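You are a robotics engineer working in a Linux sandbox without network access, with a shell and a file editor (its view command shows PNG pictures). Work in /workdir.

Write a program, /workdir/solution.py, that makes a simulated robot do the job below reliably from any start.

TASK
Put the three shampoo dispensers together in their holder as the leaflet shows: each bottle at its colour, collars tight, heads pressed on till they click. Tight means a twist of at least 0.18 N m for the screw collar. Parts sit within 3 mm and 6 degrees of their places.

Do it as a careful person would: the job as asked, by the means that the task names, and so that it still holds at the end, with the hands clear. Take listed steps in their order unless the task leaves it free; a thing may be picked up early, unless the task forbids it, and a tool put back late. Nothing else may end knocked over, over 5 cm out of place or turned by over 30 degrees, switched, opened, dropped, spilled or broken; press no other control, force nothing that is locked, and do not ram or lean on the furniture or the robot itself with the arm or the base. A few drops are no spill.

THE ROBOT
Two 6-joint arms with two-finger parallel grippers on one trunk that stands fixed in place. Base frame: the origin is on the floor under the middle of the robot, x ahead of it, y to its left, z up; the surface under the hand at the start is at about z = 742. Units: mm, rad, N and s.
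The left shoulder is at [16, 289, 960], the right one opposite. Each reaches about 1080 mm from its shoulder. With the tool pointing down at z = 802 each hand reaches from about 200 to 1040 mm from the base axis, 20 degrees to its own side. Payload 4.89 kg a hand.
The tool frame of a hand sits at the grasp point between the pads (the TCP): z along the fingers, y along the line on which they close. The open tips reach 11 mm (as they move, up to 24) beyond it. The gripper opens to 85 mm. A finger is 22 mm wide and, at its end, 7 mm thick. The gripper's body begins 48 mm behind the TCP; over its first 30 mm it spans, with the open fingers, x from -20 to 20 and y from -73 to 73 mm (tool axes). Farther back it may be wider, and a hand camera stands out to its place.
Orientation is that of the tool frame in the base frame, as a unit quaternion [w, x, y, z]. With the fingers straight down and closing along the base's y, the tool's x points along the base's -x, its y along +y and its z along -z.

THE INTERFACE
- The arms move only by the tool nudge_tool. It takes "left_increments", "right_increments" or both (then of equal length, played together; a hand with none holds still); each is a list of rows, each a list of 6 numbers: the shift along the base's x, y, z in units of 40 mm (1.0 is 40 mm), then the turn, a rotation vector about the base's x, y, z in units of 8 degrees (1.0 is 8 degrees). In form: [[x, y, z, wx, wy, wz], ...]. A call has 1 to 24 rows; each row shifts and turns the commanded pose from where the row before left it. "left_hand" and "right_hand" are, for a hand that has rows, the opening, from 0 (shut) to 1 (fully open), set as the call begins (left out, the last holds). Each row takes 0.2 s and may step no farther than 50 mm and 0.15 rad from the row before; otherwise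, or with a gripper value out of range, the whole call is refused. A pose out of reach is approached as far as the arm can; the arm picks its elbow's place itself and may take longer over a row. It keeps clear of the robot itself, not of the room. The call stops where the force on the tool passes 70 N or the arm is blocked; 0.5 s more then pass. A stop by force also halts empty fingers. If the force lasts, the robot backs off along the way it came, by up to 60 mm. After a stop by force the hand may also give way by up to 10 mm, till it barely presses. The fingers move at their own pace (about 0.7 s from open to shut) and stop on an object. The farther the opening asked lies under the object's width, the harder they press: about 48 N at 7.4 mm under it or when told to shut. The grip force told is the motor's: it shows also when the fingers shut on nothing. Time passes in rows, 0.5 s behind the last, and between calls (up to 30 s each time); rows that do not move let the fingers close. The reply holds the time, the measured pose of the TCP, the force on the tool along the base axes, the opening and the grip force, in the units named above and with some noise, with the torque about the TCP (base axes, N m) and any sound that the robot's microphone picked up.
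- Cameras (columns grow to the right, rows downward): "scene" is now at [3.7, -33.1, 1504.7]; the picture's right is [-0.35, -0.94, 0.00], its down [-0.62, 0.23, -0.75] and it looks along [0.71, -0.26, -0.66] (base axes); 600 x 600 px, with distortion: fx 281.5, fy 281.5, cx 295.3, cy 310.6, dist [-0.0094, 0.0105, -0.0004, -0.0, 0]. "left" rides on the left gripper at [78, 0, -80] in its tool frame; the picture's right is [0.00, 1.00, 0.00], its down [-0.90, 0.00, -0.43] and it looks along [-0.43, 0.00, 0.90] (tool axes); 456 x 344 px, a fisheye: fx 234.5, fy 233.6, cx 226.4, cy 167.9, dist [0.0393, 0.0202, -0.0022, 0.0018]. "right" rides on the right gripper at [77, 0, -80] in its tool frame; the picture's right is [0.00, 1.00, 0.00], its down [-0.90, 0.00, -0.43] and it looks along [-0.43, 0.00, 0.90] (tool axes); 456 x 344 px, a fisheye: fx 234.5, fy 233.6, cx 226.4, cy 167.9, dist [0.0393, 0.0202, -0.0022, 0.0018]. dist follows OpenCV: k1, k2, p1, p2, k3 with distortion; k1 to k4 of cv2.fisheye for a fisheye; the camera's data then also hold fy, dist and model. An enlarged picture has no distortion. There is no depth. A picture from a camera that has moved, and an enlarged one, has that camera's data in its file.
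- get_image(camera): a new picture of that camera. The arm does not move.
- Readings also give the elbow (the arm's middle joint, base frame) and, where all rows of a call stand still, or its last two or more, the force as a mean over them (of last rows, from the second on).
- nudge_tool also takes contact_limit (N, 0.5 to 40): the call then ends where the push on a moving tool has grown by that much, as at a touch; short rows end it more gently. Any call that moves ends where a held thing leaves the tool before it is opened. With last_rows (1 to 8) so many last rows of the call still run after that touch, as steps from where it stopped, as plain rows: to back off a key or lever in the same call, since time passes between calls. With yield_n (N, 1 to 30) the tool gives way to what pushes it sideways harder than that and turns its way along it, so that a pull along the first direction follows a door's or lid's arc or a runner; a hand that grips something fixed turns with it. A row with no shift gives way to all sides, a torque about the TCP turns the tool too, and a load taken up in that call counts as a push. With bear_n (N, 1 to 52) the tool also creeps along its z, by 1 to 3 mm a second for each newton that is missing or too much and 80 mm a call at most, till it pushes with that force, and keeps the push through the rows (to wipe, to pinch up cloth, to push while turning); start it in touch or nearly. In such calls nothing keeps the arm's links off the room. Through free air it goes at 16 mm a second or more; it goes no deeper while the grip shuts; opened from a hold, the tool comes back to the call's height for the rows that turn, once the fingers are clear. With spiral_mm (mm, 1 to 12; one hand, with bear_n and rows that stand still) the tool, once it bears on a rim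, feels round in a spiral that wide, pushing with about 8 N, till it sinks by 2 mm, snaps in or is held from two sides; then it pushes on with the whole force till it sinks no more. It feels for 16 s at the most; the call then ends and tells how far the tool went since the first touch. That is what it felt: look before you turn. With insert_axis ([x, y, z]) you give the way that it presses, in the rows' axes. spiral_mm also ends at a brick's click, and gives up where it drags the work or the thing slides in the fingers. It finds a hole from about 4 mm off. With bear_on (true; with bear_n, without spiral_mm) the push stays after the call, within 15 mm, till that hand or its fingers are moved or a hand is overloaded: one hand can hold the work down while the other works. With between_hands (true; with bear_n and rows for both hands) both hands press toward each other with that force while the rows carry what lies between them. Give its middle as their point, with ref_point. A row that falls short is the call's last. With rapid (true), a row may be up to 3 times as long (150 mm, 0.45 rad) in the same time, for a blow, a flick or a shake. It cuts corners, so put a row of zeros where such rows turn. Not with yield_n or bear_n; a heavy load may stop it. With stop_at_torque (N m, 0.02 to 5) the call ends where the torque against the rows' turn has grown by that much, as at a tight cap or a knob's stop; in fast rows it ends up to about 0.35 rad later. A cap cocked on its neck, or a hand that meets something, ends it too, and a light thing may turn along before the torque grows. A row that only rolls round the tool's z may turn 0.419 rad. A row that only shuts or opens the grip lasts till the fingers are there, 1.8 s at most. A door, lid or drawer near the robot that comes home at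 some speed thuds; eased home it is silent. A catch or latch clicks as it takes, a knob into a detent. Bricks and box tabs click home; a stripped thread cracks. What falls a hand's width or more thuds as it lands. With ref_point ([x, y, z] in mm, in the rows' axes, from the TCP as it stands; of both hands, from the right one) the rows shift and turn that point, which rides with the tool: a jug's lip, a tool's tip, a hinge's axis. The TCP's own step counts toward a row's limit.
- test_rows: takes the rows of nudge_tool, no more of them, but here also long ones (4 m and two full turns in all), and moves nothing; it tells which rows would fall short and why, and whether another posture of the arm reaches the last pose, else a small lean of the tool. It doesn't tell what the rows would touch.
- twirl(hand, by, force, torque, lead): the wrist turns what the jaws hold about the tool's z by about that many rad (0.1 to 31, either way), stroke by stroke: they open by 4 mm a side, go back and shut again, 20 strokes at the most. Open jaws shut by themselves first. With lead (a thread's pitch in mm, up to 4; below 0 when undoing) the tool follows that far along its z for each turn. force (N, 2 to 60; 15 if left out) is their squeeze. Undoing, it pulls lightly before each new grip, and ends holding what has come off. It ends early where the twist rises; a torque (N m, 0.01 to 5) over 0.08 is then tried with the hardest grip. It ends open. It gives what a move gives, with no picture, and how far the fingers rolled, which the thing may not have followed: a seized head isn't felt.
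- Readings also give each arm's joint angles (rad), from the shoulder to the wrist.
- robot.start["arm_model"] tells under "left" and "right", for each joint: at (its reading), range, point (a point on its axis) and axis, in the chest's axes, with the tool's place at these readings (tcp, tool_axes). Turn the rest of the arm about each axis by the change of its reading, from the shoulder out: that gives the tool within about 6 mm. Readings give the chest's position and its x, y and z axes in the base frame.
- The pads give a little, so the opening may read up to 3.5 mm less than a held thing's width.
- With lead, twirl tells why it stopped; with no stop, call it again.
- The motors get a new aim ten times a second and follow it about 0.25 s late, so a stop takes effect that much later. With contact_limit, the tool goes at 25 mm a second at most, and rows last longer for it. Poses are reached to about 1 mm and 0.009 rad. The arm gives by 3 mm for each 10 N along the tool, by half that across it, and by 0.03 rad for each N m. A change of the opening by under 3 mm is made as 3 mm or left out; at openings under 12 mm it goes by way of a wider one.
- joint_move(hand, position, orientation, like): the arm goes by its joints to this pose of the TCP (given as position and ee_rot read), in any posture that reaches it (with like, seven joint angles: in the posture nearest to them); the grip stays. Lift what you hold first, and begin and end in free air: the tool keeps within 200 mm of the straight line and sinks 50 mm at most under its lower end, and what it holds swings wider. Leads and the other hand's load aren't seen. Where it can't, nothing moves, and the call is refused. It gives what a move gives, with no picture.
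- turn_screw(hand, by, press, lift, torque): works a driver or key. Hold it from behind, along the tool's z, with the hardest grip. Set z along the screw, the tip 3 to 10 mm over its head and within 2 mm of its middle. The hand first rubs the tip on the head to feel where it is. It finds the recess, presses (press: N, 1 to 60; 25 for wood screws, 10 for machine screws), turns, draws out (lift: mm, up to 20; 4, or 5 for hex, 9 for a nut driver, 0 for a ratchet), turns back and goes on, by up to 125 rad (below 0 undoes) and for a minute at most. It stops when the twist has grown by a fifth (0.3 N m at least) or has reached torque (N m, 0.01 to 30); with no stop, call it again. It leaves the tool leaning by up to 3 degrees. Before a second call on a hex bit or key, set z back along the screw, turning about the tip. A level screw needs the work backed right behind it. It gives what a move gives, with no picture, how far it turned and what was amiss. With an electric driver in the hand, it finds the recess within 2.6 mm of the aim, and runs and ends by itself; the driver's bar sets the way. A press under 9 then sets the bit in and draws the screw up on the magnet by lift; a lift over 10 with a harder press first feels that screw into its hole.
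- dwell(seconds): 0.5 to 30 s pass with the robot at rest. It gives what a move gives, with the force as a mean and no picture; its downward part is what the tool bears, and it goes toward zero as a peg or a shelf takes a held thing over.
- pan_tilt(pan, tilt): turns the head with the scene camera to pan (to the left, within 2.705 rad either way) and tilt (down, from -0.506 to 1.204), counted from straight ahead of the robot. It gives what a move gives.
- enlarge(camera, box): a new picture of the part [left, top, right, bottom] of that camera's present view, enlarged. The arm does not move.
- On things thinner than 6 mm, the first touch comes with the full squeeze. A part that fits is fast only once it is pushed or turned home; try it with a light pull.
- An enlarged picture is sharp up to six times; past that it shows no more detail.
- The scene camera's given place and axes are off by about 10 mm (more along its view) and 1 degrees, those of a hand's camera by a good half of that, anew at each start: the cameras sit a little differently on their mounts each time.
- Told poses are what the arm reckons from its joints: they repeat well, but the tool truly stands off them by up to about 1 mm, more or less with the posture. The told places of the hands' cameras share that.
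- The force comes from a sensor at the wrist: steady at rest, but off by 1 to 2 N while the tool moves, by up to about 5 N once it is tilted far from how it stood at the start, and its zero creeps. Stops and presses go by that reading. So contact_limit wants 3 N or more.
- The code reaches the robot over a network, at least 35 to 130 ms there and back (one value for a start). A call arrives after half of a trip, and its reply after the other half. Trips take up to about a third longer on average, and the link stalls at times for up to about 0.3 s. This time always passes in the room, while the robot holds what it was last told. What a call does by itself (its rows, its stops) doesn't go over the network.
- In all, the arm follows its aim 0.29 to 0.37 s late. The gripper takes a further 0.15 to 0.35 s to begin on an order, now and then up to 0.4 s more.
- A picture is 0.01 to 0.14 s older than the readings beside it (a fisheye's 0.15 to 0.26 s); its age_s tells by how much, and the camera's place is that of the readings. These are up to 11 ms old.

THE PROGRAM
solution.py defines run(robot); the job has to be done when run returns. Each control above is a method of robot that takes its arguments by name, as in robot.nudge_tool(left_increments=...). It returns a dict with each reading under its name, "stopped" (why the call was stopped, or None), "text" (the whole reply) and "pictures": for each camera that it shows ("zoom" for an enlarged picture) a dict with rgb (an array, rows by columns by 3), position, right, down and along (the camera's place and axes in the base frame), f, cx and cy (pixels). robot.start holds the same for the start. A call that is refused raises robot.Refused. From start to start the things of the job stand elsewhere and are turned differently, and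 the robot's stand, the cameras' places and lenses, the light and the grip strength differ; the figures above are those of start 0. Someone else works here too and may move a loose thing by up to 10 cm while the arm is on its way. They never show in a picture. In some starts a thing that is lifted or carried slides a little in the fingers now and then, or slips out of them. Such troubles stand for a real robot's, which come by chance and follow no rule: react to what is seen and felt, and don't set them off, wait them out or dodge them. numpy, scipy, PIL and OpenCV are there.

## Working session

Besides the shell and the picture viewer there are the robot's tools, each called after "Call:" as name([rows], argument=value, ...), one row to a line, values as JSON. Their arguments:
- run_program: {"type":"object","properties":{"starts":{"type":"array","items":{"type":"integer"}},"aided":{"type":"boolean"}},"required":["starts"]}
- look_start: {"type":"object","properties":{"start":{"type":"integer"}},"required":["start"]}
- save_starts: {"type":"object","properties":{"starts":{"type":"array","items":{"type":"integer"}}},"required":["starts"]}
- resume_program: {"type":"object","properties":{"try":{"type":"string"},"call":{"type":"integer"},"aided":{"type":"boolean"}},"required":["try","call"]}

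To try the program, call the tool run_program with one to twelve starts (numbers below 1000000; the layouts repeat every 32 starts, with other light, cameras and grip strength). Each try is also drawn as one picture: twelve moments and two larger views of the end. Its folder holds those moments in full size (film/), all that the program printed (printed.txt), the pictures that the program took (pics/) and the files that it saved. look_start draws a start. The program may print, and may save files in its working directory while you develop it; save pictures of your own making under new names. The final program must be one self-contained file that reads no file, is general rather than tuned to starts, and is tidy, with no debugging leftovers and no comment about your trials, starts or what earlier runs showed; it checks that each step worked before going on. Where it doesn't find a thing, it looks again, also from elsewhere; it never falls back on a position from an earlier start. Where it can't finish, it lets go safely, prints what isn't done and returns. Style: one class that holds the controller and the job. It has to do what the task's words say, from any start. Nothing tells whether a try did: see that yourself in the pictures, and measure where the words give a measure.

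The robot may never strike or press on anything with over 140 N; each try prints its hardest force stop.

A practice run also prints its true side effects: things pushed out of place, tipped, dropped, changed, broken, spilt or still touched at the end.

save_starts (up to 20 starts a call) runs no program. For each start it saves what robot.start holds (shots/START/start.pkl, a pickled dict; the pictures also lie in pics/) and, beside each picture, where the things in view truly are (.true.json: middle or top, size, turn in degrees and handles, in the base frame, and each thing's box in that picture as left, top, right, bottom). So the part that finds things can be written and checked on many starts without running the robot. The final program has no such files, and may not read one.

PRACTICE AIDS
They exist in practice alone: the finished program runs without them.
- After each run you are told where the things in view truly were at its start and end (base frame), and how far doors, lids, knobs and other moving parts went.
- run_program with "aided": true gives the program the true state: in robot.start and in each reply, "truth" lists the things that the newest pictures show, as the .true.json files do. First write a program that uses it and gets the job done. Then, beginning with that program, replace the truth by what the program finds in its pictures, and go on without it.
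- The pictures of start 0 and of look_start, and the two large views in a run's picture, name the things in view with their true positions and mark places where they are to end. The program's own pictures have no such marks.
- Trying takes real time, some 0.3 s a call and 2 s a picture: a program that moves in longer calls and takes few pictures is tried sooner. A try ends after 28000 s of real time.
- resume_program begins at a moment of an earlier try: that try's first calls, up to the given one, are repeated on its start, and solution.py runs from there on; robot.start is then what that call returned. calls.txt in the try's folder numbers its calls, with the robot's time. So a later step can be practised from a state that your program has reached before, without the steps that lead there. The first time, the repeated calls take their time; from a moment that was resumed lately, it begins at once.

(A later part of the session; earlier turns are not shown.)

View /workdir/runs/030_start1025/film.png

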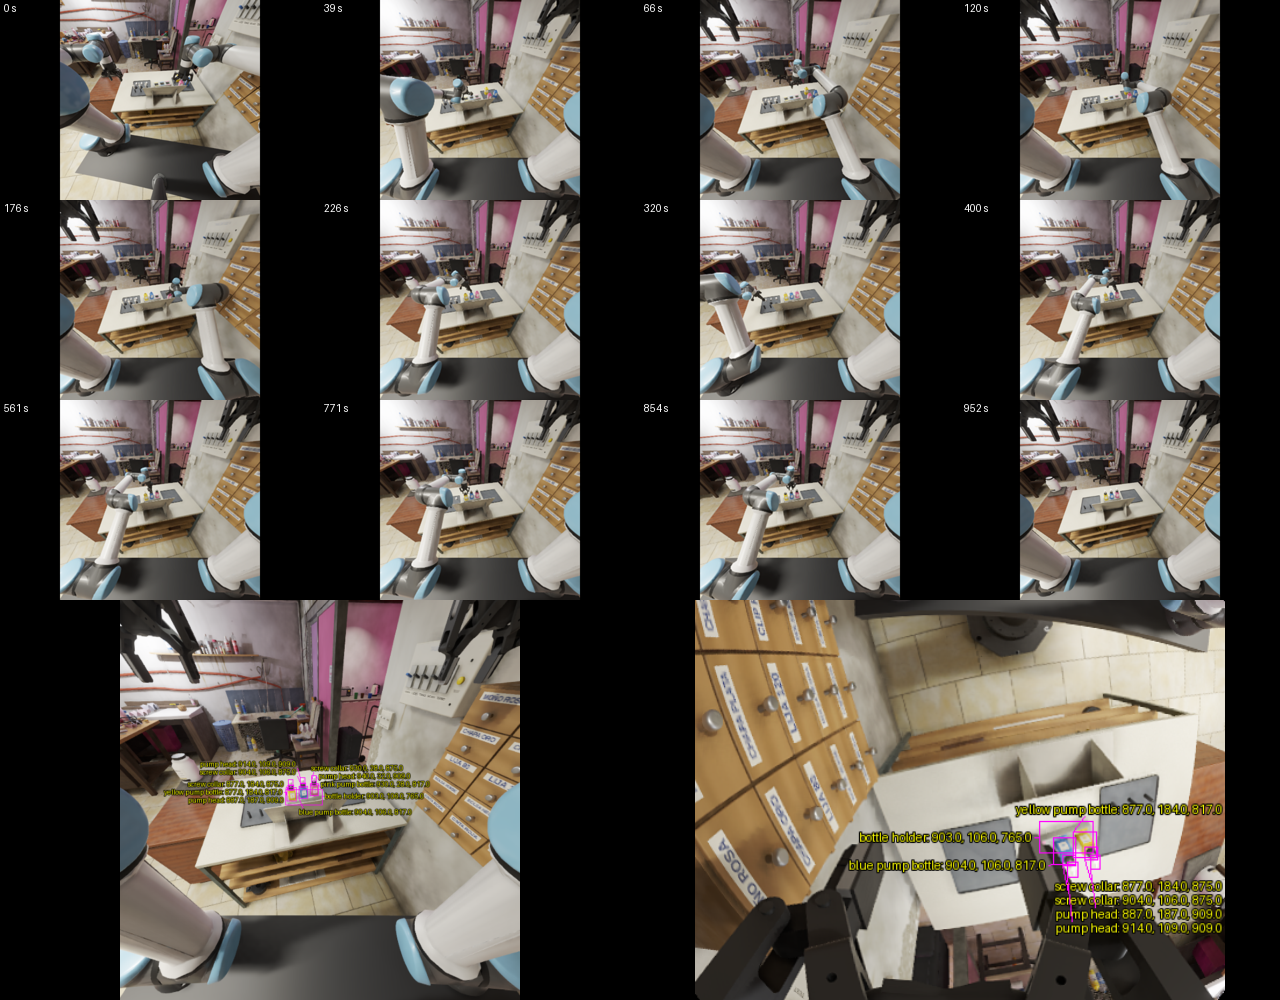

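Call:
run_program(starts=[1036,1037,1038,1039,1040,1041,1042,1043,1044,1045])

```text
start 1036: the program ran to its end; ended at 982 s after 530 calls; force stops 0; side effects: none; picture: runs/031_start1036/film.png
truly, at the start (base frame, mm): bottle holder middle [809.0, -65.0, 766.0], turned 81.0 degrees; pink pump bottle middle [755.0, -325.0, 812.0], turned 103.0 degrees; dip pump middle [729.0, 153.0, 822.0], turned 92.0 degrees; blue pump bottle middle [817.0, -426.0, 812.0], turned 92.0 degrees; dip pump middle [727.0, 227.0, 822.0], turned 92.0 degrees; yellow pump bottle middle [908.0, -304.0, 812.0], turned 108.0 degrees; dip pump middle [724.0, 302.0, 822.0], turned 92.0 degrees; screw collar middle [814.0, 155.0, 759.0], turned -88.0 degrees; pump head middle [900.0, 158.0, 761.0], turned 92.0 degrees; screw collar middle [812.0, 230.0, 759.0], turned -88.0 degrees; pump head middle [897.0, 233.0, 761.0], turned 92.0 degrees; screw collar middle [809.0, 305.0, 759.0], turned -88.0 degrees; pump head middle [895.0, 308.0, 761.0], turned 92.0 degrees; dispenser leaflet middle [543.0, -57.0, 878.0], turned 94.0 degrees; pump tray middle [807.0, 230.0, 775.0], turned 92.0 degrees
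truly, at the end (base frame, mm): bottle holder middle [809.0, -65.0, 766.0], turned 81.0 degrees; pink pump bottle middle [796.0, -146.0, 818.0], turned 79.0 degrees; dip pump middle [809.0, -66.0, 840.0], turned 90.0 degrees; blue pump bottle middle [809.0, -65.0, 818.0], turned 80.0 degrees; dip pump middle [796.0, -147.0, 840.0], turned 92.0 degrees; yellow pump bottle middle [821.0, 16.0, 818.0], turned 80.0 degrees; dip pump middle [821.0, 15.0, 840.0], turned 91.0 degrees; screw collar middle [821.0, 16.0, 876.0], turned -96.0 degrees; pump head middle [820.0, -67.0, 909.0], turned 81.0 degrees; screw collar middle [809.0, -65.0, 876.0], turned -108.0 degrees; pump head middle [807.0, -148.0, 909.0], turned 81.0 degrees; screw collar middle [796.0, -146.0, 876.0], turned -84.0 degrees; pump head middle [832.0, 14.0, 910.0], turned 82.0 degrees
Trying again: a head is not where it was.
The pink dispenser is complete; its collar bore 0.38 N m.
The blue dispenser is complete; its collar bore 0.41 N m.
The yellow dispenser is complete; its collar bore 0.41 N m.
Heads heard to click: 3.

start 1037: the program ran to its end; ended at 918 s after 462 calls; force stops 0; side effects: none; picture: runs/031_start1037/film.png
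truly, at the start (base frame, mm): bottle holder middle [813.0, 14.0, 767.0], turned 74.0 degrees; pink pump bottle middle [806.0, -248.0, 813.0], turned 106.0 degrees; dip pump middle [695.0, 216.0, 823.0], turned 101.0 degrees; blue pump bottle middle [873.0, -346.0, 813.0], turned 95.0 degrees; dip pump middle [681.0, 290.0, 823.0], turned 101.0 degrees; yellow pump bottle middle [958.0, -221.0, 813.0], turned 111.0 degrees; dip pump middle [667.0, 363.0, 823.0], turned 101.0 degrees; screw collar middle [779.0, 232.0, 760.0], turned -79.0 degrees; pump head middle [863.0, 248.0, 762.0], turned 101.0 degrees; screw collar middle [764.0, 306.0, 760.0], turned -79.0 degrees; pump head middle [849.0, 322.0, 762.0], turned 101.0 degrees; screw collar middle [750.0, 379.0, 760.0], turned -79.0 degrees; pump head middle [834.0, 396.0, 762.0], turned 101.0 degrees; dispenser leaflet middle [557.0, -29.0, 880.0], turned 101.0 degrees; pump tray middle [759.0, 305.0, 776.0], turned 101.0 degrees
truly, at the end (base frame, mm): bottle holder middle [813.0, 14.0, 767.0], turned 74.0 degrees; pink pump bottle middle [790.0, -65.0, 819.0], turned 72.0 degrees; dip pump middle [814.0, 14.0, 841.0], turned 107.0 degrees; blue pump bottle middle [813.0, 14.0, 819.0], turned 72.0 degrees; dip pump middle [790.0, -64.0, 841.0], turned 103.0 degrees; yellow pump bottle middle [837.0, 92.0, 819.0], turned 72.0 degrees; dip pump middle [837.0, 92.0, 841.0], turned 97.0 degrees; screw collar middle [790.0, -65.0, 877.0], turned -92.0 degrees; pump head middle [824.0, 11.0, 911.0], turned 74.0 degrees; screw collar middle [837.0, 92.0, 877.0], turned -91.0 degrees; pump head middle [800.0, -68.0, 911.0], turned 73.0 degrees; screw collar middle [813.0, 14.0, 877.0], turned -91.0 degrees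; pump head middle [847.0, 90.0, 910.0], turned 74.0 degrees
Trying again: the views of the holder do not agree.
The pink dispenser is complete; its collar bore 0.43 N m.
The blue dispenser is complete; its collar bore 0.44 N m.
The yellow dispenser is complete; its collar bore 0.38 N m.
Heads heard to click: 3.

start 1038: the program ran to its end; ended at 999 s after 564 calls; force stops 0; side effects: none; picture: runs/031_start1038/film.png
truly, at the start (base frame, mm): bottle holder middle [873.0, 51.0, 755.0], turned -85.0 degrees; pink pump bottle middle [930.0, 333.0, 801.0], turned -83.0 degrees; dip pump middle [922.0, -152.0, 811.0], turned -91.0 degrees; blue pump bottle middle [879.0, 441.0, 801.0], turned -94.0 degrees; dip pump middle [920.0, -227.0, 811.0], turned -91.0 degrees; yellow pump bottle middle [775.0, 330.0, 801.0], turned -78.0 degrees; dip pump middle [918.0, -302.0, 811.0], turned -91.0 degrees; screw collar middle [837.0, -150.0, 748.0], turned 89.0 degrees; pump head middle [751.0, -148.0, 750.0], turned -91.0 degrees; screw collar middle [835.0, -225.0, 748.0], turned 89.0 degrees; pump head middle [749.0, -223.0, 750.0], turned -91.0 degrees; screw collar middle [833.0, -300.0, 748.0], turned 89.0 degrees; pump head middle [747.0, -298.0, 750.0], turned -91.0 degrees; pump tray middle [840.0, -225.0, 764.0], turned -91.0 degrees
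truly, at the end (base frame, mm): bottle holder middle [873.0, 51.0, 755.0], turned -85.0 degrees; pink pump bottle middle [867.0, 133.0, 807.0], turned -87.0 degrees; dip pump middle [874.0, 52.0, 829.0], turned -88.0 degrees; blue pump bottle middle [874.0, 51.0, 807.0], turned -86.0 degrees; yellow pump bottle middle [880.0, -30.0, 807.0], turned -87.0 degrees; dip pump middle [880.0, -30.0, 829.0], turned -90.0 degrees; screw collar middle [880.0, -30.0, 865.0], turned 82.0 degrees; pump head middle [863.0, 51.0, 898.0], turned -85.0 degrees; screw collar middle [874.0, 51.0, 865.0], turned 84.0 degrees; pump head middle [869.0, -31.0, 898.0], turned -85.0 degrees; screw collar middle [867.0, 133.0, 865.0], turned 83.0 degrees; pump head middle [856.0, 133.0, 898.0], turned -85.0 degrees
The pink dispenser is complete; its collar bore 0.43 N m.
The blue dispenser is complete; its collar bore 0.39 N m.
The yellow dispenser is complete; its collar bore 0.36 N m.
Heads heard to click: 3.

start 1039: the program ran to its end; ended at 1018 s after 609 calls; force stops 0; side effects: none; picture: runs/031_start1039/film.png
truly, at the start (base frame, mm): bottle holder middle [880.0, -66.0, 761.0], turned 88.0 degrees; pink pump bottle middle [827.0, -294.0, 807.0], turned 89.0 degrees; dip pump middle [794.0, 166.0, 817.0], turned 89.0 degrees; blue pump bottle middle [862.0, -408.0, 807.0], turned 78.0 degrees; dip pump middle [796.0, 241.0, 817.0], turned 89.0 degrees; yellow pump bottle middle [981.0, -313.0, 807.0], turned 94.0 degrees; dip pump middle [798.0, 316.0, 817.0], turned 89.0 degrees; screw collar middle [879.0, 164.0, 754.0], turned -91.0 degrees; pump head middle [965.0, 162.0, 756.0], turned 89.0 degrees; screw collar middle [881.0, 239.0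, 754.0], turned -91.0 degrees; pump head middle [967.0, 237.0, 756.0], turned 89.0 degrees; screw collar middle [883.0, 314.0, 754.0], turned -91.0 degrees; pump head middle [968.0, 312.0, 756.0], turned 89.0 degrees; dispenser leaflet middle [604.0, -49.0, 874.0], turned 90.0 degrees
truly, at the end (base frame, mm): bottle holder middle [880.0, -66.0, 761.0], turned 88.0 degrees; pink pump bottle middle [877.0, -148.0, 813.0], turned 87.0 degrees; dip pump middle [881.0, -67.0, 835.0], turned 78.0 degrees; blue pump bottle middle [880.0, -67.0, 813.0], turned 88.0 degrees; dip pump middle [877.0, -148.0, 835.0], turned 87.0 degrees; yellow pump bottle middle [882.0, 16.0, 813.0], turned 86.0 degrees; dip pump middle [882.0, 16.0, 835.0], turned 89.0 degrees; screw collar middle [877.0, -148.0, 871.0], turned -73.0 degrees; pump head middle [891.0, -67.0, 905.0], turned 89.0 degrees; screw collar middle [880.0, -67.0, 871.0], turned -83.0 degrees; pump head middle [888.0, -148.0, 905.0], turned 88.0 degrees; screw collar middle [882.0, 16.0, 871.0], turned -105.0 degrees; pump head middle [893.0, 16.0, 905.0], turned 88.0 degrees
The pink dispenser is complete; its collar bore 0.46 N m.
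The blue dispenser is complete; its collar bore 0.34 N m.
The yellow dispenser is complete; its collar bore 0.38 N m.
Heads heard to click: 3.

start 1040: the program ran to its end; ended at 950 s after 537 calls; force stops 0; side effects: none; picture: runs/031_start1040/film.png
truly, at the start (base frame, mm): bottle holder middle [852.0, 2.0, 762.0], turned -102.0 degrees; pink pump bottle middle [889.0, 286.0, 808.0], turned -74.0 degrees; dip pump middle [890.0, -214.0, 818.0], turned -88.0 degrees; blue pump bottle middle [822.0, 384.0, 808.0], turned -85.0 degrees; dip pump middle [893.0, -289.0, 818.0], turned -88.0 degrees; yellow pump bottle middle [736.0, 259.0, 808.0], turned -69.0 degrees; dip pump middle [897.0, -364.0, 818.0], turned -88.0 degrees; screw collar middle [805.0, -218.0, 755.0], turned 92.0 degrees; pump head middle [720.0, -222.0, 757.0], turned -88.0 degrees; screw collar middle [809.0, -293.0, 755.0], turned 92.0 degrees; pump head middle [723.0, -297.0, 757.0], turned -88.0 degrees; screw collar middle [812.0, -368.0, 755.0], turned 92.0 degrees; pump head middle [726.0, -372.0, 757.0], turned -88.0 degrees; bottle tray middle [794.0, 322.0, 749.0], turned -78.0 degrees
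truly, at the end (base frame, mm): bottle holder middle [852.0, 2.0, 762.0], turned -102.0 degrees; pink pump bottle middle [868.0, 83.0, 814.0], turned -102.0 degrees; dip pump middle [852.0, 3.0, 836.0], turned -85.0 degrees; blue pump bottle middle [852.0, 2.0, 814.0], turned -103.0 degrees; dip pump middle [868.0, 83.0, 836.0], turned -86.0 degrees; yellow pump bottle middle [835.0, -78.0, 814.0], turned -103.0 degrees; dip pump middle [836.0, -78.0, 836.0], turned -95.0 degrees; screw collar middle [835.0, -78.0, 872.0], turned 84.0 degrees; pump head middle [858.0, 85.0, 905.0], turned -102.0 degrees; screw collar middle [852.0, 2.0, 872.0], turned 85.0 degrees; pump head middle [841.0, 5.0, 905.0], turned -102.0 degrees; screw collar middle [868.0, 83.0, 872.0], turned 86.0 degrees; pump head middle [825.0, -76.0, 905.0], turned -102.0 degrees
The pink dispenser is complete; its collar bore 0.41 N m.
The blue dispenser is complete; its collar bore 0.45 N m.
The yellow dispenser is complete; its collar bore 0.45 N m.
Heads heard to click: 3.

start 1041: the program ran to its end; ended at 1024 s after 558 calls; force stops 0; side effects: none; picture: runs/031_start1041/film.png
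truly, at the start (base frame, mm): bottle holder middle [842.0, -80.0, 769.0], turned 97.0 degrees; pink pump bottle middle [740.0, -321.0, 815.0], turned 94.0 degrees; dip pump middle [754.0, 150.0, 825.0], turned 89.0 degrees; blue pump bottle middle [785.0, -431.0, 815.0], turned 83.0 degrees; dip pump middle [756.0, 225.0, 825.0], turned 89.0 degrees; yellow pump bottle middle [895.0, -326.0, 815.0], turned 99.0 degrees; dip pump middle [758.0, 300.0, 825.0], turned 89.0 degrees; screw collar middle [839.0, 148.0, 762.0], turned -91.0 degrees; pump head middle [925.0, 145.0, 764.0], turned 89.0 degrees; screw collar middle [841.0, 222.0, 762.0], turned -91.0 degrees; pump head middle [927.0, 220.0, 764.0], turned 89.0 degrees; screw collar middle [843.0, 297.0, 762.0], turned -91.0 degrees; pump head middle [929.0, 295.0, 764.0], turned 89.0 degrees; dispenser leaflet middle [566.0, -35.0, 882.0], turned 88.0 degrees; pump tray middle [836.0, 223.0, 779.0], turned 89.0 degrees
truly, at the end (base frame, mm): bottle holder middle [842.0, -80.0, 769.0], turned 97.0 degrees; pink pump bottle middle [853.0, -162.0, 821.0], turned 96.0 degrees; dip pump middle [842.0, -81.0, 843.0], turned 97.0 degrees; blue pump bottle middle [842.0, -80.0, 821.0], turned 96.0 degrees; dip pump middle [853.0, -162.0, 843.0], turned 97.0 degrees; yellow pump bottle middle [832.0, 1.0, 821.0], turned 96.0 degrees; dip pump middle [832.0, 1.0, 843.0], turned 95.0 degrees; screw collar middle [832.0, 1.0, 879.0], turned -110.0 degrees; pump head middle [853.0, -79.0, 913.0], turned 98.0 degrees; screw collar middle [842.0, -80.0, 879.0], turned -112.0 degrees; pump head middle [864.0, -161.0, 913.0], turned 98.0 degrees; screw collar middle [853.0, -162.0, 879.0], turned -91.0 degrees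; pump head middle [843.0, 3.0, 913.0], turned 98.0 degrees
The pink dispenser is complete; its collar bore 0.35 N m.
The blue dispenser is complete; its collar bore 0.38 N m.
The yellow dispenser is complete; its collar bore 0.45 N m.
Heads heard to click: 3.

start 1042: the program ran to its end; ended at 906 s after 535 calls; force stops 0; side effects: none; picture: runs/031_start1042/film.png
truly, at the start (base frame, mm): bottle holder middle [811.0, -91.0, 753.0], turned 86.0 degrees; pink pump bottle middle [726.0, -338.0, 799.0], turned 96.0 degrees; dip pump middle [715.0, 112.0, 809.0], turned 92.0 degrees; blue pump bottle middle [774.0, -446.0, 799.0], turned 85.0 degrees; dip pump middle [713.0, 187.0, 809.0], turned 92.0 degrees; yellow pump bottle middle [881.0, -337.0, 799.0], turned 101.0 degrees; dip pump middle [710.0, 262.0, 809.0], turned 92.0 degrees; screw collar middle [800.0, 115.0, 746.0], turned -88.0 degrees; pump head middle [886.0, 118.0, 748.0], turned 92.0 degrees; screw collar middle [798.0, 190.0, 746.0], turned -88.0 degrees; pump head middle [883.0, 193.0, 748.0], turned 92.0 degrees; screw collar middle [795.0, 265.0, 746.0], turned -88.0 degrees; pump head middle [881.0, 268.0, 748.0], turned 92.0 degrees; dispenser leaflet middle [541.0, -109.0, 866.0], turned 92.0 degrees; pump tray middle [793.0, 190.0, 763.0], turned 92.0 degrees; bottle tray middle [812.0, -390.0, 740.0], turned 92.0 degrees
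truly, at the end (base frame, mm): bottle holder middle [811.0, -91.0, 753.0], turned 86.0 degrees; pink pump bottle middle [806.0, -173.0, 805.0], turned 85.0 degrees; dip pump middle [811.0, -90.0, 827.0], turned 86.0 degrees; blue pump bottle middle [811.0, -91.0, 805.0], turned 85.0 degrees; dip pump middle [806.0, -173.0, 827.0], turned 80.0 degrees; yellow pump bottle middle [816.0, -9.0, 805.0], turned 85.0 degrees; dip pump middle [815.0, -10.0, 827.0], turned 95.0 degrees; screw collar middle [806.0, -173.0, 863.0], turned -88.0 degrees; pump head middle [817.0, -173.0, 897.0], turned 87.0 degrees; screw collar middle [811.0, -91.0, 863.0], turned -105.0 degrees; pump head middle [826.0, -10.0, 897.0], turned 85.0 degrees; screw collar middle [816.0, -9.0, 863.0], turned -100.0 degrees; pump head middle [821.0, -91.0, 897.0], turned 86.0 degrees
The pink dispenser is complete; its collar bore 0.35 N m.
The blue dispenser is complete; its collar bore 0.35 N m.
The yellow dispenser is complete; its collar bore 0.35 N m.
Heads heard to click: 3.

start 1043: the program ran to its end; ended at 915 s after 498 calls; force stops 0; side effects: none; picture: runs/031_start1043/film.png
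truly, at the start (base frame, mm): bottle holder middle [831.0, -14.0, 758.0], turned -101.0 degrees; pink pump bottle middle [910.0, 250.0, 804.0], turned -83.0 degrees; dip pump middle [890.0, -232.0, 814.0], turned -93.0 degrees; blue pump bottle middle [861.0, 358.0, 804.0], turned -94.0 degrees; dip pump middle [886.0, -307.0, 814.0], turned -93.0 degrees; yellow pump bottle middle [755.0, 249.0, 804.0], turned -78.0 degrees; dip pump middle [882.0, -382.0, 814.0], turned -93.0 degrees; screw collar middle [805.0, -228.0, 751.0], turned 87.0 degrees; pump head middle [720.0, -223.0, 753.0], turned -93.0 degrees; screw collar middle [801.0, -303.0, 751.0], turned 87.0 degrees; pump head middle [716.0, -298.0, 753.0], turned -93.0 degrees; screw collar middle [797.0, -378.0, 751.0], turned 87.0 degrees; pump head middle [712.0, -373.0, 753.0], turned -93.0 degrees; pump tray middle [806.0, -303.0, 768.0], turned -93.0 degrees; bottle tray middle [823.0, 302.0, 745.0], turned -87.0 degrees
truly, at the end (base frame, mm): bottle holder middle [831.0, -14.0, 758.0], turned -101.0 degrees; pink pump bottle middle [847.0, 67.0, 810.0], turned -102.0 degrees; blue pump bottle middle [831.0, -14.0, 810.0], turned -102.0 degrees; yellow pump bottle middle [815.0, -94.0, 810.0], turned -103.0 degrees; dip pump middle [831.0, -14.0, 832.0], turned -91.0 degrees; screw collar middle [847.0, 67.0, 868.0], turned 78.0 degrees; pump head middle [820.0, -12.0, 902.0], turned -101.0 degrees; screw collar middle [831.0, -14.0, 868.0], turned 80.0 degrees; pump head middle [804.0, -92.0, 902.0], turned -101.0 degrees; screw collar middle [815.0, -94.0, 868.0], turned 76.0 degrees; pump head middle [837.0, 69.0, 902.0], turned -101.0 degrees
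The pink dispenser is complete; its collar bore 0.36 N m.
The blue dispenser is complete; its collar bore 0.38 N m.
The yellow dispenser is complete; its collar bore 0.38 N m.
Heads heard to click: 3.

start 1044: the program ran to its end; ended at 870 s after 457 calls; force stops 0; side effects: none; picture: runs/031_start1044/film.png
truly, at the start (base frame, mm): bottle holder middle [812.0, 4.0, 768.0], turned -73.0 degrees; pink pump bottle middle [875.0, 251.0, 814.0], turned -86.0 degrees; dip pump middle [918.0, -207.0, 824.0], turned -89.0 degrees; blue pump bottle middle [829.0, 361.0, 814.0], turned -97.0 degrees; dip pump middle [920.0, -282.0, 824.0], turned -89.0 degrees; yellow pump bottle middle [720.0, 255.0, 814.0], turned -81.0 degrees; dip pump middle [922.0, -357.0, 824.0], turned -89.0 degrees; screw collar middle [833.0, -209.0, 761.0], turned 91.0 degrees; pump head middle [747.0, -211.0, 763.0], turned -89.0 degrees; screw collar middle [835.0, -284.0, 761.0], turned 91.0 degrees; pump head middle [749.0, -286.0, 763.0], turned -89.0 degrees; screw collar middle [837.0, -359.0, 761.0], turned 91.0 degrees; pump head middle [751.0, -361.0, 763.0], turned -89.0 degrees; bottle tray middle [789.0, 306.0, 755.0], turned -90.0 degrees; pump tray middle [840.0, -284.0, 778.0], turned -89.0 degrees
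truly, at the end (base frame, mm): bottle holder middle [812.0, 4.0, 768.0], turned -73.0 degrees; pink pump bottle middle [788.0, 82.0, 820.0], turned -74.0 degrees; dip pump middle [812.0, 3.0, 842.0], turned -87.0 degrees; blue pump bottle middle [812.0, 4.0, 820.0], turned -75.0 degrees; yellow pump bottle middle [836.0, -75.0, 820.0], turned -75.0 degrees; dip pump middle [836.0, -74.0, 842.0], turned -88.0 degrees; screw collar middle [836.0, -75.0, 878.0], turned 82.0 degrees; pump head middle [779.0, 79.0, 912.0], turned -73.0 degrees; screw collar middle [812.0, 4.0, 878.0], turned 81.0 degrees; pump head middle [826.0, -77.0, 912.0], turned -73.0 degrees; screw collar middle [788.0, 82.0, 878.0], turned 85.0 degrees; pump head middle [802.0, 0.0, 912.0], turned -73.0 degrees
Trying again: a head is not where it was.
The pink dispenser is complete; its collar bore 0.37 N m.
The blue dispenser is complete; its collar bore 0.42 N m.
The yellow dispenser is complete; its collar bore 0.38 N m.
Heads heard to click: 3.

start 1045: the program ran to its end; ended at 872 s after 483 calls; force stops 0; side effects: none; picture: runs/031_start1045/film.png
truly, at the start (base frame, mm): bottle holder middle [800.0, -115.0, 769.0], turned 103.0 degrees; pink pump bottle middle [722.0, -382.0, 815.0], turned 91.0 degrees; dip pump middle [751.0, 96.0, 825.0], turned 87.0 degrees; blue pump bottle middle [762.0, -494.0, 815.0], turned 80.0 degrees; dip pump middle [755.0, 171.0, 825.0], turned 87.0 degrees; yellow pump bottle middle [877.0, -394.0, 815.0], turned 96.0 degrees; dip pump middle [760.0, 245.0, 825.0], turned 87.0 degrees; screw collar middle [836.0, 91.0, 762.0], turned -93.0 degrees; pump head middle [921.0, 86.0, 764.0], turned 87.0 degrees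; screw collar middle [840.0, 166.0, 762.0], turned -93.0 degrees; pump head middle [926.0, 161.0, 764.0], turned 87.0 degrees; screw collar middle [845.0, 240.0, 762.0], turned -93.0 degrees; pump head middle [930.0, 235.0, 764.0], turned 87.0 degrees; dispenser leaflet middle [557.0, -108.0, 881.0], turned 87.0 degrees; bottle tray middle [805.0, -440.0, 756.0], turned 87.0 degrees; pump tray middle [835.0, 166.0, 778.0], turned 87.0 degrees
truly, at the end (base frame, mm): bottle holder middle [800.0, -115.0, 769.0], turned 103.0 degrees; pink pump bottle middle [819.0, -196.0, 821.0], turned 101.0 degrees; dip pump middle [782.0, -35.0, 843.0], turned 85.0 degrees; blue pump bottle middle [801.0, -116.0, 821.0], turned 101.0 degrees; dip pump middle [800.0, -115.0, 843.0], turned 83.0 degrees; yellow pump bottle middle [782.0, -35.0, 821.0], turned 102.0 degrees; dip pump middle [819.0, -196.0, 843.0], turned 86.0 degrees; screw collar middle [819.0, -196.0, 879.0], turned -106.0 degrees; pump head middle [811.0, -114.0, 913.0], turned 100.0 degrees; screw collar middle [782.0, -35.0, 879.0], turned -106.0 degrees; pump head middle [829.0, -194.0, 913.0], turned 104.0 degrees; screw collar middle [801.0, -116.0, 879.0], turned -106.0 degrees; pump head middle [793.0, -32.0, 913.0], turned 104.0 degrees
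truly, parts that move: pink ribbon drawer slides from 0 (shut) to 117 (open) mm: 0 at the start, 0 to 0 on the way, 0 at the end
The pink dispenser is complete; its collar bore 0.38 N m.
The blue dispenser is complete; its collar bore 0.39 N m.
The yellow dispenser is complete; its collar bore 0.36 N m.
Heads heard to click: 3.
```

Call:
run_program(starts=[1046,1047,1048,1049,1050,1051,1052,1053,1054,1055])

```text
start 1046: the program ran to its end; ended at 1899 s after 793 calls; force stops 10, the hardest at 125 N; side effects: none; picture: runs/032_start1046/film.png
truly, at the start (base frame, mm): bottle holder middle [805.0, 19.0, 767.0], turned -105.0 degrees; pink pump bottle middle [908.0, 265.0, 813.0], turned -81.0 degrees; dip pump middle [922.0, -183.0, 823.0], turned -84.0 degrees; blue pump bottle middle [853.0, 371.0, 813.0], turned -92.0 degrees; dip pump middle [929.0, -258.0, 823.0], turned -84.0 degrees; yellow pump bottle middle [753.0, 256.0, 813.0], turned -76.0 degrees; dip pump middle [936.0, -332.0, 823.0], turned -84.0 degrees; screw collar middle [837.0, -191.0, 760.0], turned 96.0 degrees; pump head middle [752.0, -199.0, 762.0], turned -84.0 degrees; screw collar middle [844.0, -266.0, 760.0], turned 96.0 degrees; pump head middle [759.0, -274.0, 762.0], turned -84.0 degrees; screw collar middle [852.0, -340.0, 760.0], turned 96.0 degrees; pump head middle [766.0, -349.0, 762.0], turned -84.0 degrees; bottle tray middle [818.0, 312.0, 754.0], turned -85.0 degrees
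truly, at the end (base frame, mm): bottle holder middle [805.0, 19.0, 767.0], turned -105.0 degrees; pink pump bottle middle [819.0, -339.0, 779.0], turned 21.0 degrees; blue pump bottle middle [805.0, 18.0, 819.0], turned -105.0 degrees; yellow pump bottle middle [784.0, -60.0, 819.0], turned -105.0 degrees; screw collar middle [805.0, 18.0, 877.0], turned 86.0 degrees; pump head middle [752.0, -199.0, 762.0], turned -85.0 degrees; screw collar middle [784.0, -60.0, 877.0], turned 86.0 degrees; pump head middle [852.0, -426.0, 771.0], turned 18.0 degrees; screw collar middle [840.0, -393.0, 781.0], turned -158.0 degrees; pump head middle [767.0, -348.0, 762.0], turned -85.0 degrees
truly, parts that move: pink ribbon drawer slides from 0 (shut) to 117 (open) mm: 0 at the start, 0 to 0 on the way, 0 at the end
Trying again: the pink head does not sit right.
Trying again: the pink dispenser's place did not look as expected.
Trying again: a collar is not to be seen.
Trying again: a collar is not to be seen.
Trying again: a collar is not to be seen.
Trying again: the right hand was held up on its way.
Trying again: the right hand was held up on its way.
Trying again: the right hand was held up on its way.
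Trying again: the right hand was held up on its way.
Trying again: the right hand was held up on its way.
Giving up: the right hand was held up on its way.
Trying again: the right hand was held up on its way.
Trying again: the right hand was held up on its way.
Trying again: the right hand was held up on its way.
Trying again: the right hand was held up on its way.
Not done on the pink dispenser: collar, head.
Not done on the blue dispenser: head.
Not done on the yellow dispenser: head.
Heads heard to click: 1.

start 1047: the program ran to its end; ended at 891 s after 478 calls; force stops 0; side effects: none; picture: runs/032_start1047/film.png
truly, at the start (base frame, mm): bottle holder middle [821.0, -11.0, 763.0], turned 81.0 degrees; pink pump bottle middle [787.0, -259.0, 809.0], turned 96.0 degrees; dip pump middle [741.0, 195.0, 819.0], turned 95.0 degrees; blue pump bottle middle [836.0, -367.0, 809.0], turned 85.0 degrees; dip pump middle [735.0, 270.0, 819.0], turned 95.0 degrees; yellow pump bottle middle [942.0, -258.0, 809.0], turned 101.0 degrees; dip pump middle [729.0, 344.0, 819.0], turned 95.0 degrees; screw collar middle [825.0, 202.0, 756.0], turned -85.0 degrees; pump head middle [911.0, 209.0, 758.0], turned 95.0 degrees; screw collar middle [819.0, 276.0, 756.0], turned -85.0 degrees; pump head middle [905.0, 283.0, 758.0], turned 95.0 degrees; screw collar middle [813.0, 351.0, 756.0], turned -85.0 degrees; pump head middle [899.0, 358.0, 758.0], turned 95.0 degrees; dispenser leaflet middle [577.0, -34.0, 876.0], turned 95.0 degrees; pump tray middle [814.0, 276.0, 773.0], turned 95.0 degrees; bottle tray middle [874.0, -311.0, 750.0], turned 92.0 degrees
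truly, at the end (base frame, mm): bottle holder middle [821.0, -11.0, 763.0], turned 81.0 degrees; pink pump bottle middle [810.0, -92.0, 815.0], turned 81.0 degrees; dip pump middle [822.0, -11.0, 837.0], turned 99.0 degrees; blue pump bottle middle [822.0, -11.0, 815.0], turned 81.0 degrees; dip pump middle [810.0, -92.0, 837.0], turned 96.0 degrees; yellow pump bottle middle [834.0, 71.0, 815.0], turned 80.0 degrees; dip pump middle [833.0, 71.0, 837.0], turned 98.0 degrees; screw collar middle [822.0, -11.0, 873.0], turned -87.0 degrees; pump head middle [821.0, -94.0, 907.0], turned 81.0 degrees; screw collar middle [834.0, 71.0, 873.0], turned -91.0 degrees; pump head middle [844.0, 69.0, 907.0], turned 80.0 degrees; screw collar middle [810.0, -92.0, 873.0], turned -84.0 degrees; pump head middle [833.0, -13.0, 907.0], turned 81.0 degrees
The pink dispenser is complete; its collar bore 0.37 N m.
The blue dispenser is complete; its collar bore 0.37 N m.
The yellow dispenser is complete; its collar bore 0.40 N m.
Heads heard to click: 3.

start 1048: the program ran to its end; ended at 1044 s after 570 calls; force stops 0; side effects: none; picture: runs/032_start1048/film.png
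truly, at the start (base frame, mm): bottle holder middle [839.0, -79.0, 769.0], turned 89.0 degrees; pink pump bottle middle [801.0, -340.0, 815.0], turned 97.0 degrees; dip pump middle [767.0, 129.0, 825.0], turned 92.0 degrees; blue pump bottle middle [851.0, -448.0, 815.0], turned 86.0 degrees; dip pump middle [764.0, 204.0, 825.0], turned 92.0 degrees; yellow pump bottle middle [956.0, -338.0, 815.0], turned 102.0 degrees; dip pump middle [761.0, 279.0, 825.0], turned 92.0 degrees; screw collar middle [852.0, 132.0, 762.0], turned -88.0 degrees; pump head middle [938.0, 136.0, 764.0], turned 92.0 degrees; screw collar middle [849.0, 207.0, 762.0], turned -88.0 degrees; pump head middle [935.0, 211.0, 764.0], turned 92.0 degrees; screw collar middle [846.0, 282.0, 762.0], turned -88.0 degrees; pump head middle [931.0, 286.0, 764.0], turned 92.0 degrees; dispenser leaflet middle [581.0, -73.0, 882.0], turned 91.0 degrees
truly, at the end (base frame, mm): bottle holder middle [839.0, -79.0, 769.0], turned 89.0 degrees; pink pump bottle middle [838.0, -161.0, 821.0], turned 88.0 degrees; dip pump middle [839.0, -79.0, 843.0], turned 87.0 degrees; blue pump bottle middle [839.0, -79.0, 821.0], turned 87.0 degrees; dip pump middle [838.0, -161.0, 843.0], turned 92.0 degrees; yellow pump bottle middle [841.0, 3.0, 821.0], turned 87.0 degrees; dip pump middle [842.0, 3.0, 843.0], turned 88.0 degrees; screw collar middle [839.0, -79.0, 879.0], turned -100.0 degrees; pump head middle [853.0, 2.0, 913.0], turned 88.0 degrees; screw collar middle [841.0, 3.0, 879.0], turned -113.0 degrees; pump head middle [849.0, -161.0, 913.0], turned 89.0 degrees; screw collar middle [838.0, -161.0, 879.0], turned -102.0 degrees; pump head middle [850.0, -80.0, 913.0], turned 88.0 degrees
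Trying again: a collar is not where it was.
The pink dispenser is complete; its collar bore 0.38 N m.
The blue dispenser is complete; its collar bore 0.38 N m.
The yellow dispenser is complete; its collar bore 0.37 N m.
Heads heard to click: 3.

start 1049: the program ran to its end; ended at 1000 s after 568 calls; force stops 0; side effects: none; picture: runs/032_start1049/film.png
truly, at the start (base frame, mm): bottle holder middle [850.0, -34.0, 764.0], turned 109.0 degrees; pink pump bottle middle [857.0, -321.0, 810.0], turned 110.0 degrees; dip pump middle [783.0, 171.0, 820.0], turned 96.0 degrees; blue pump bottle middle [931.0, -414.0, 810.0], turned 99.0 degrees; dip pump middle [776.0, 246.0, 820.0], turned 96.0 degrees; yellow pump bottle middle [1007.0, -282.0, 810.0], turned 115.0 degrees; dip pump middle [768.0, 320.0, 820.0], turned 96.0 degrees; screw collar middle [868.0, 179.0, 757.0], turned -84.0 degrees; pump head middle [953.0, 188.0, 759.0], turned 96.0 degrees; screw collar middle [860.0, 254.0, 757.0], turned -84.0 degrees; pump head middle [946.0, 263.0, 759.0], turned 96.0 degrees; screw collar middle [853.0, 329.0, 757.0], turned -84.0 degrees; pump head middle [938.0, 337.0, 759.0], turned 96.0 degrees; dispenser leaflet middle [624.0, -61.0, 876.0], turned 96.0 degrees
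truly, at the end (base frame, mm): bottle holder middle [850.0, -34.0, 764.0], turned 109.0 degrees; pink pump bottle middle [878.0, -112.0, 816.0], turned 108.0 degrees; dip pump middle [850.0, -34.0, 838.0], turned 98.0 degrees; blue pump bottle middle [850.0, -34.0, 816.0], turned 108.0 degrees; dip pump middle [878.0, -112.0, 838.0], turned 95.0 degrees; yellow pump bottle middle [823.0, 43.0, 816.0], turned 108.0 degrees; dip pump middle [823.0, 43.0, 838.0], turned 97.0 degrees; screw collar middle [823.0, 43.0, 874.0], turned -91.0 degrees; pump head middle [888.0, -108.0, 907.0], turned 110.0 degrees; screw collar middle [850.0, -34.0, 874.0], turned -92.0 degrees; pump head middle [860.0, -30.0, 908.0], turned 109.0 degrees; screw collar middle [878.0, -112.0, 874.0], turned -90.0 degrees; pump head middle [833.0, 46.0, 907.0], turned 110.0 degrees
The pink dispenser is complete; its collar bore 0.37 N m.
The blue dispenser is complete; its collar bore 0.44 N m.
The yellow dispenser is complete; its collar bore 0.35 N m.
Heads heard to click: 3.

start 1050: the program ran to its end; ended at 986 s after 572 calls; force stops 0; side effects: none; picture: runs/032_start1050/film.png
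truly, at the start (base frame, mm): bottle holder middle [892.0, -22.0, 752.0], turned -116.0 degrees; pink pump bottle middle [989.0, 229.0, 798.0], turned -97.0 degrees; dip pump middle [898.0, -244.0, 808.0], turned -103.0 degrees; blue pump bottle middle [966.0, 346.0, 798.0], turned -108.0 degrees; dip pump middle [881.0, -317.0, 808.0], turned -103.0 degrees; yellow pump bottle middle [838.0, 263.0, 798.0], turned -92.0 degrees; dip pump middle [864.0, -390.0, 808.0], turned -103.0 degrees; screw collar middle [815.0, -224.0, 745.0], turned 77.0 degrees; pump head middle [732.0, -205.0, 747.0], turned -103.0 degrees; screw collar middle [798.0, -297.0, 745.0], turned 77.0 degrees; pump head middle [715.0, -278.0, 747.0], turned -103.0 degrees; screw collar middle [781.0, -370.0, 745.0], turned 77.0 degrees; pump head middle [698.0, -351.0, 747.0], turned -103.0 degrees; pump tray middle [803.0, -299.0, 762.0], turned -103.0 degrees
truly, at the end (base frame, mm): bottle holder middle [892.0, -22.0, 752.0], turned -116.0 degrees; pink pump bottle middle [928.0, 51.0, 804.0], turned -118.0 degrees; blue pump bottle middle [892.0, -23.0, 804.0], turned -118.0 degrees; dip pump middle [855.0, -96.0, 826.0], turned -99.0 degrees; yellow pump bottle middle [855.0, -96.0, 804.0], turned -118.0 degrees; dip pump middle [892.0, -22.0, 826.0], turned -95.0 degrees; screw collar middle [855.0, -96.0, 862.0], turned 70.0 degrees; pump head middle [845.0, -91.0, 895.0], turned -116.0 degrees; screw collar middle [892.0, -23.0, 862.0], turned 70.0 degrees; pump head middle [882.0, -18.0, 896.0], turned -116.0 degrees; screw collar middle [928.0, 51.0, 862.0], turned 71.0 degrees; pump head middle [919.0, 56.0, 896.0], turned -116.0 degrees
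The pink dispenser is complete; its collar bore 0.42 N m.
The blue dispenser is complete; its collar bore 0.37 N m.
The yellow dispenser is complete; its collar bore 0.40 N m.
Heads heard to click: 3.

start 1051: the program ran to its end; ended at 865 s after 456 calls; force stops 0; side effects: none; picture: runs/032_start1051/film.png
truly, at the start (base frame, mm): bottle holder middle [737.0, -273.0, 763.0], turned 65.0 degrees; pink pump bottle middle [643.0, -551.0, 809.0], turned 93.0 degrees; dip pump middle [721.0, -60.0, 819.0], turned 80.0 degrees; blue pump bottle middle [686.0, -662.0, 809.0], turned 82.0 degrees; dip pump middle [735.0, 14.0, 819.0], turned 80.0 degrees; yellow pump bottle middle [798.0, -558.0, 809.0], turned 98.0 degrees; dip pump middle [748.0, 88.0, 819.0], turned 80.0 degrees; screw collar middle [805.0, -75.0, 756.0], turned -100.0 degrees; pump head middle [889.0, -90.0, 758.0], turned 80.0 degrees; screw collar middle [818.0, -1.0, 756.0], turned -100.0 degrees; pump head middle [903.0, -16.0, 758.0], turned 80.0 degrees; screw collar middle [832.0, 73.0, 756.0], turned -100.0 degrees; pump head middle [916.0, 57.0, 758.0], turned 80.0 degrees; dispenser leaflet middle [504.0, -239.0, 876.0], turned 80.0 degrees; bottle tray middle [727.0, -607.0, 750.0], turned 89.0 degrees; pump tray middle [813.0, 0.0, 772.0], turned 80.0 degrees
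truly, at the end (base frame, mm): bottle holder middle [737.0, -273.0, 763.0], turned 65.0 degrees; pink pump bottle middle [702.0, -347.0, 815.0], turned 63.0 degrees; dip pump middle [702.0, -346.0, 837.0], turned 91.0 degrees; blue pump bottle middle [737.0, -273.0, 815.0], turned 63.0 degrees; dip pump middle [772.0, -198.0, 837.0], turned 89.0 degrees; yellow pump bottle middle [772.0, -198.0, 815.0], turned 63.0 degrees; dip pump middle [737.0, -273.0, 837.0], turned 85.0 degrees; screw collar middle [772.0, -199.0, 873.0], turned -106.0 degrees; pump head middle [782.0, -203.0, 906.0], turned 66.0 degrees; screw collar middle [702.0, -347.0, 873.0], turned -121.0 degrees; pump head middle [747.0, -277.0, 907.0], turned 65.0 degrees; screw collar middle [737.0, -273.0, 873.0], turned -104.0 degrees; pump head middle [712.0, -351.0, 907.0], turned 65.0 degrees
Trying again: a pump is not where it was.
The pink dispenser is complete; its collar bore 0.39 N m.
The blue dispenser is complete; its collar bore 0.38 N m.
The yellow dispenser is complete; its collar bore 0.36 N m.
Heads heard to click: 3.

start 1052: the program ran to its end; ended at 948 s after 517 calls; force stops 0; side effects: none; picture: runs/032_start1052/film.png
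truly, at the start (base frame, mm): bottle holder middle [831.0, -179.0, 757.0], turned 79.0 degrees; pink pump bottle middle [698.0, -426.0, 803.0], turned 89.0 degrees; dip pump middle [744.0, 47.0, 813.0], turned 82.0 degrees; blue pump bottle middle [733.0, -539.0, 803.0], turned 78.0 degrees; dip pump middle [754.0, 121.0, 813.0], turned 82.0 degrees; yellow pump bottle middle [852.0, -445.0, 803.0], turned 94.0 degrees; dip pump middle [764.0, 196.0, 813.0], turned 82.0 degrees; screw collar middle [829.0, 36.0, 750.0], turned -98.0 degrees; pump head middle [914.0, 24.0, 752.0], turned 82.0 degrees; screw collar middle [839.0, 110.0, 750.0], turned -98.0 degrees; pump head middle [924.0, 99.0, 752.0], turned 82.0 degrees; screw collar middle [849.0, 184.0, 750.0], turned -98.0 degrees; pump head middle [934.0, 173.0, 752.0], turned 82.0 degrees; dispenser leaflet middle [536.0, -142.0, 870.0], turned 82.0 degrees; bottle tray middle [778.0, -488.0, 744.0], turned 85.0 degrees
truly, at the end (base frame, mm): bottle holder middle [831.0, -179.0, 757.0], turned 79.0 degrees; pink pump bottle middle [815.0, -259.0, 809.0], turned 77.0 degrees; dip pump middle [815.0, -259.0, 831.0], turned 87.0 degrees; blue pump bottle middle [832.0, -179.0, 809.0], turned 77.0 degrees; dip pump middle [832.0, -179.0, 831.0], turned 87.0 degrees; yellow pump bottle middle [848.0, -98.0, 809.0], turned 77.0 degrees; dip pump middle [848.0, -98.0, 831.0], turned 86.0 degrees; screw collar middle [832.0, -179.0, 867.0], turned -104.0 degrees; pump head middle [842.0, -181.0, 901.0], turned 79.0 degrees; screw collar middle [815.0, -259.0, 867.0], turned -103.0 degrees; pump head middle [826.0, -261.0, 901.0], turned 79.0 degrees; screw collar middle [848.0, -98.0, 867.0], turned -87.0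 degrees; pump head middle [858.0, -100.0, 901.0], turned 79.0 degrees
The pink dispenser is complete; its collar bore 0.35 N m.
The blue dispenser is complete; its collar bore 0.35 N m.
The yellow dispenser is complete; its collar bore 0.35 N m.
Heads heard to click: 3.

start 1053: the program ran to its end; ended at 54 s after 28 calls; force stops 0; side effects: none; picture: runs/032_start1053/film.png
truly, at the start (base frame, mm): bottle holder middle [865.0, -65.0, 756.0], turned 96.0 degrees; pink pump bottle middle [797.0, -296.0, 802.0], turned 97.0 degrees; dip pump middle [731.0, 151.0, 812.0], turned 94.0 degrees; blue pump bottle middle [849.0, -403.0, 802.0], turned 86.0 degrees; dip pump middle [726.0, 226.0, 812.0], turned 94.0 degrees; yellow pump bottle middle [952.0, -292.0, 802.0], turned 102.0 degrees; dip pump middle [720.0, 300.0, 812.0], turned 94.0 degrees; screw collar middle [816.0, 157.0, 749.0], turned -86.0 degrees; pump head middle [902.0, 164.0, 751.0], turned 94.0 degrees; screw collar middle [810.0, 232.0, 749.0], turned -86.0 degrees; pump head middle [896.0, 238.0, 751.0], turned 94.0 degrees; screw collar middle [805.0, 307.0, 749.0], turned -86.0 degrees; pump head middle [890.0, 313.0, 751.0], turned 94.0 degrees; dispenser leaflet middle [566.0, -105.0, 868.0], turned 95.0 degrees; pump tray middle [805.0, 232.0, 765.0], turned 94.0 degrees
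truly, at the end (base frame, mm): bottle holder middle [865.0, -65.0, 756.0], turned 96.0 degrees; pink pump bottle middle [797.0, -296.0, 802.0], turned 97.0 degrees; dip pump middle [731.0, 151.0, 812.0], turned 94.0 degrees; blue pump bottle middle [849.0, -403.0, 802.0], turned 86.0 degrees; dip pump middle [726.0, 226.0, 812.0], turned 94.0 degrees; yellow pump bottle middle [952.0, -292.0, 802.0], turned 102.0 degrees; dip pump middle [720.0, 300.0, 812.0], turned 94.0 degrees; screw collar middle [816.0, 157.0, 749.0], turned -86.0 degrees; pump head middle [902.0, 164.0, 751.0], turned 94.0 degrees; screw collar middle [810.0, 232.0, 749.0], turned -86.0 degrees; pump head middle [896.0, 238.0, 751.0], turned 94.0 degrees; screw collar middle [805.0, 307.0, 749.0], turned -86.0 degrees; pump head middle [890.0, 313.0, 751.0], turned 94.0 degrees
Trying again: the left camera cannot be brought to the holder.
Trying again: the left camera cannot be brought to the holder.
Trying again: the left camera cannot be brought to the holder.
Trying again: the left camera cannot be brought to the holder.
Trying again: the left camera cannot be brought to the holder.
Trying again: the left camera cannot be brought to the holder.
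Trying again: the left camera cannot be brought to the holder.
Trying again: the left camera cannot be brought to the holder.
Trying again: the left camera cannot be brought to the holder.
Trying again: the left camera cannot be brought to the holder.
Giving up: the left camera cannot be brought to the holder.
Not done on the pink dispenser: bottle, pump, collar, head.
Not done on the blue dispenser: bottle, pump, collar, head.
Not done on the yellow dispenser: bottle, pump, collar, head.
Heads heard to click: 0.

start 1054: the program ran to its end; ended at 888 s after 478 calls; force stops 0; side effects: none; picture: runs/032_start1054/film.png
truly, at the start (base frame, mm): bottle holder middle [842.0, -9.0, 760.0], turned -92.0 degrees; pink pump bottle middle [933.0, 238.0, 806.0], turned -90.0 degrees; dip pump middle [905.0, -228.0, 816.0], turned -93.0 degrees; blue pump bottle middle [896.0, 351.0, 806.0], turned -101.0 degrees; dip pump middle [901.0, -303.0, 816.0], turned -93.0 degrees; yellow pump bottle middle [779.0, 255.0, 806.0], turned -85.0 degrees; dip pump middle [897.0, -378.0, 816.0], turned -93.0 degrees; screw collar middle [820.0, -223.0, 753.0], turned 87.0 degrees; pump head middle [735.0, -218.0, 755.0], turned -93.0 degrees; screw collar middle [816.0, -298.0, 753.0], turned 87.0 degrees; pump head middle [730.0, -293.0, 755.0], turned -93.0 degrees; screw collar middle [812.0, -373.0, 753.0], turned 87.0 degrees; pump head middle [726.0, -368.0, 755.0], turned -93.0 degrees; bottle tray middle [852.0, 299.0, 747.0], turned -94.0 degrees; pump tray middle [821.0, -298.0, 769.0], turned -93.0 degrees
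truly, at the end (base frame, mm): bottle holder middle [842.0, -9.0, 760.0], turned -92.0 degrees; pink pump bottle middle [845.0, 72.0, 812.0], turned -93.0 degrees; dip pump middle [842.0, -9.0, 834.0], turned -96.0 degrees; blue pump bottle middle [842.0, -9.0, 812.0], turned -93.0 degrees; dip pump middle [839.0, -91.0, 834.0], turned -90.0 degrees; yellow pump bottle middle [839.0, -91.0, 812.0], turned -94.0 degrees; dip pump middle [845.0, 72.0, 834.0], turned -107.0 degrees; screw collar middle [842.0, -9.0, 870.0], turned 77.0 degrees; pump head middle [829.0, -91.0, 903.0], turned -92.0 degrees; screw collar middle [839.0, -91.0, 870.0], turned 73.0 degrees; pump head middle [832.0, -9.0, 903.0], turned -92.0 degrees; screw collar middle [845.0, 72.0, 870.0], turned 74.0 degrees; pump head middle [834.0, 73.0, 903.0], turned -92.0 degrees
The pink dispenser is complete; its collar bore 0.41 N m.
The blue dispenser is complete; its collar bore 0.38 N m.
The yellow dispenser is complete; its collar bore 0.38 N m.
Heads heard to click: 3.

start 1055: the program ran to its end; ended at 991 s after 598 calls; force stops 0; side effects: none; picture: runs/032_start1055/film.png
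truly, at the start (base frame, mm): bottle holder middle [887.0, 38.0, 763.0], turned -99.0 degrees; pink pump bottle middle [935.0, 273.0, 809.0], turned -95.0 degrees; dip pump middle [921.0, -188.0, 819.0], turned -95.0 degrees; blue pump bottle middle [907.0, 389.0, 809.0], turned -106.0 degrees; dip pump middle [914.0, -263.0, 819.0], turned -95.0 degrees; yellow pump bottle middle [782.0, 302.0, 809.0], turned -90.0 degrees; dip pump middle [907.0, -338.0, 819.0], turned -95.0 degrees; screw collar middle [836.0, -180.0, 756.0], turned 85.0 degrees; pump head middle [751.0, -172.0, 758.0], turned -95.0 degrees; screw collar middle [829.0, -255.0, 756.0], turned 85.0 degrees; pump head middle [744.0, -247.0, 758.0], turned -95.0 degrees; screw collar middle [822.0, -330.0, 756.0], turned 85.0 degrees; pump head middle [737.0, -322.0, 758.0], turned -95.0 degrees; bottle tray middle [859.0, 341.0, 750.0], turned -99.0 degrees; pump tray middle [834.0, -255.0, 773.0], turned -95.0 degrees
truly, at the end (base frame, mm): bottle holder middle [887.0, 38.0, 763.0], turned -99.0 degrees; pink pump bottle middle [900.0, 119.0, 815.0], turned -100.0 degrees; dip pump middle [887.0, 38.0, 837.0], turned -80.0 degrees; blue pump bottle middle [887.0, 38.0, 815.0], turned -100.0 degrees; dip pump middle [900.0, 119.0, 837.0], turned -91.0 degrees; yellow pump bottle middle [875.0, -43.0, 815.0], turned -100.0 degrees; dip pump middle [875.0, -43.0, 837.0], turned -94.0 degrees; screw collar middle [875.0, -43.0, 873.0], turned 77.0 degrees; pump head middle [889.0, 121.0, 907.0], turned -98.0 degrees; screw collar middle [887.0, 38.0, 873.0], turned 84.0 degrees; pump head middle [876.0, 40.0, 907.0], turned -99.0 degrees; screw collar middle [900.0, 119.0, 873.0], turned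 80.0 degrees; pump head middle [864.0, -41.0, 907.0], turned -99.0 degrees
The pink dispenser is complete; its collar bore 0.44 N m.
The blue dispenser is complete; its collar bore 0.37 N m.
The yellow dispenser is complete; its collar bore 0.37 N m.
Heads heard to click: 3.
```

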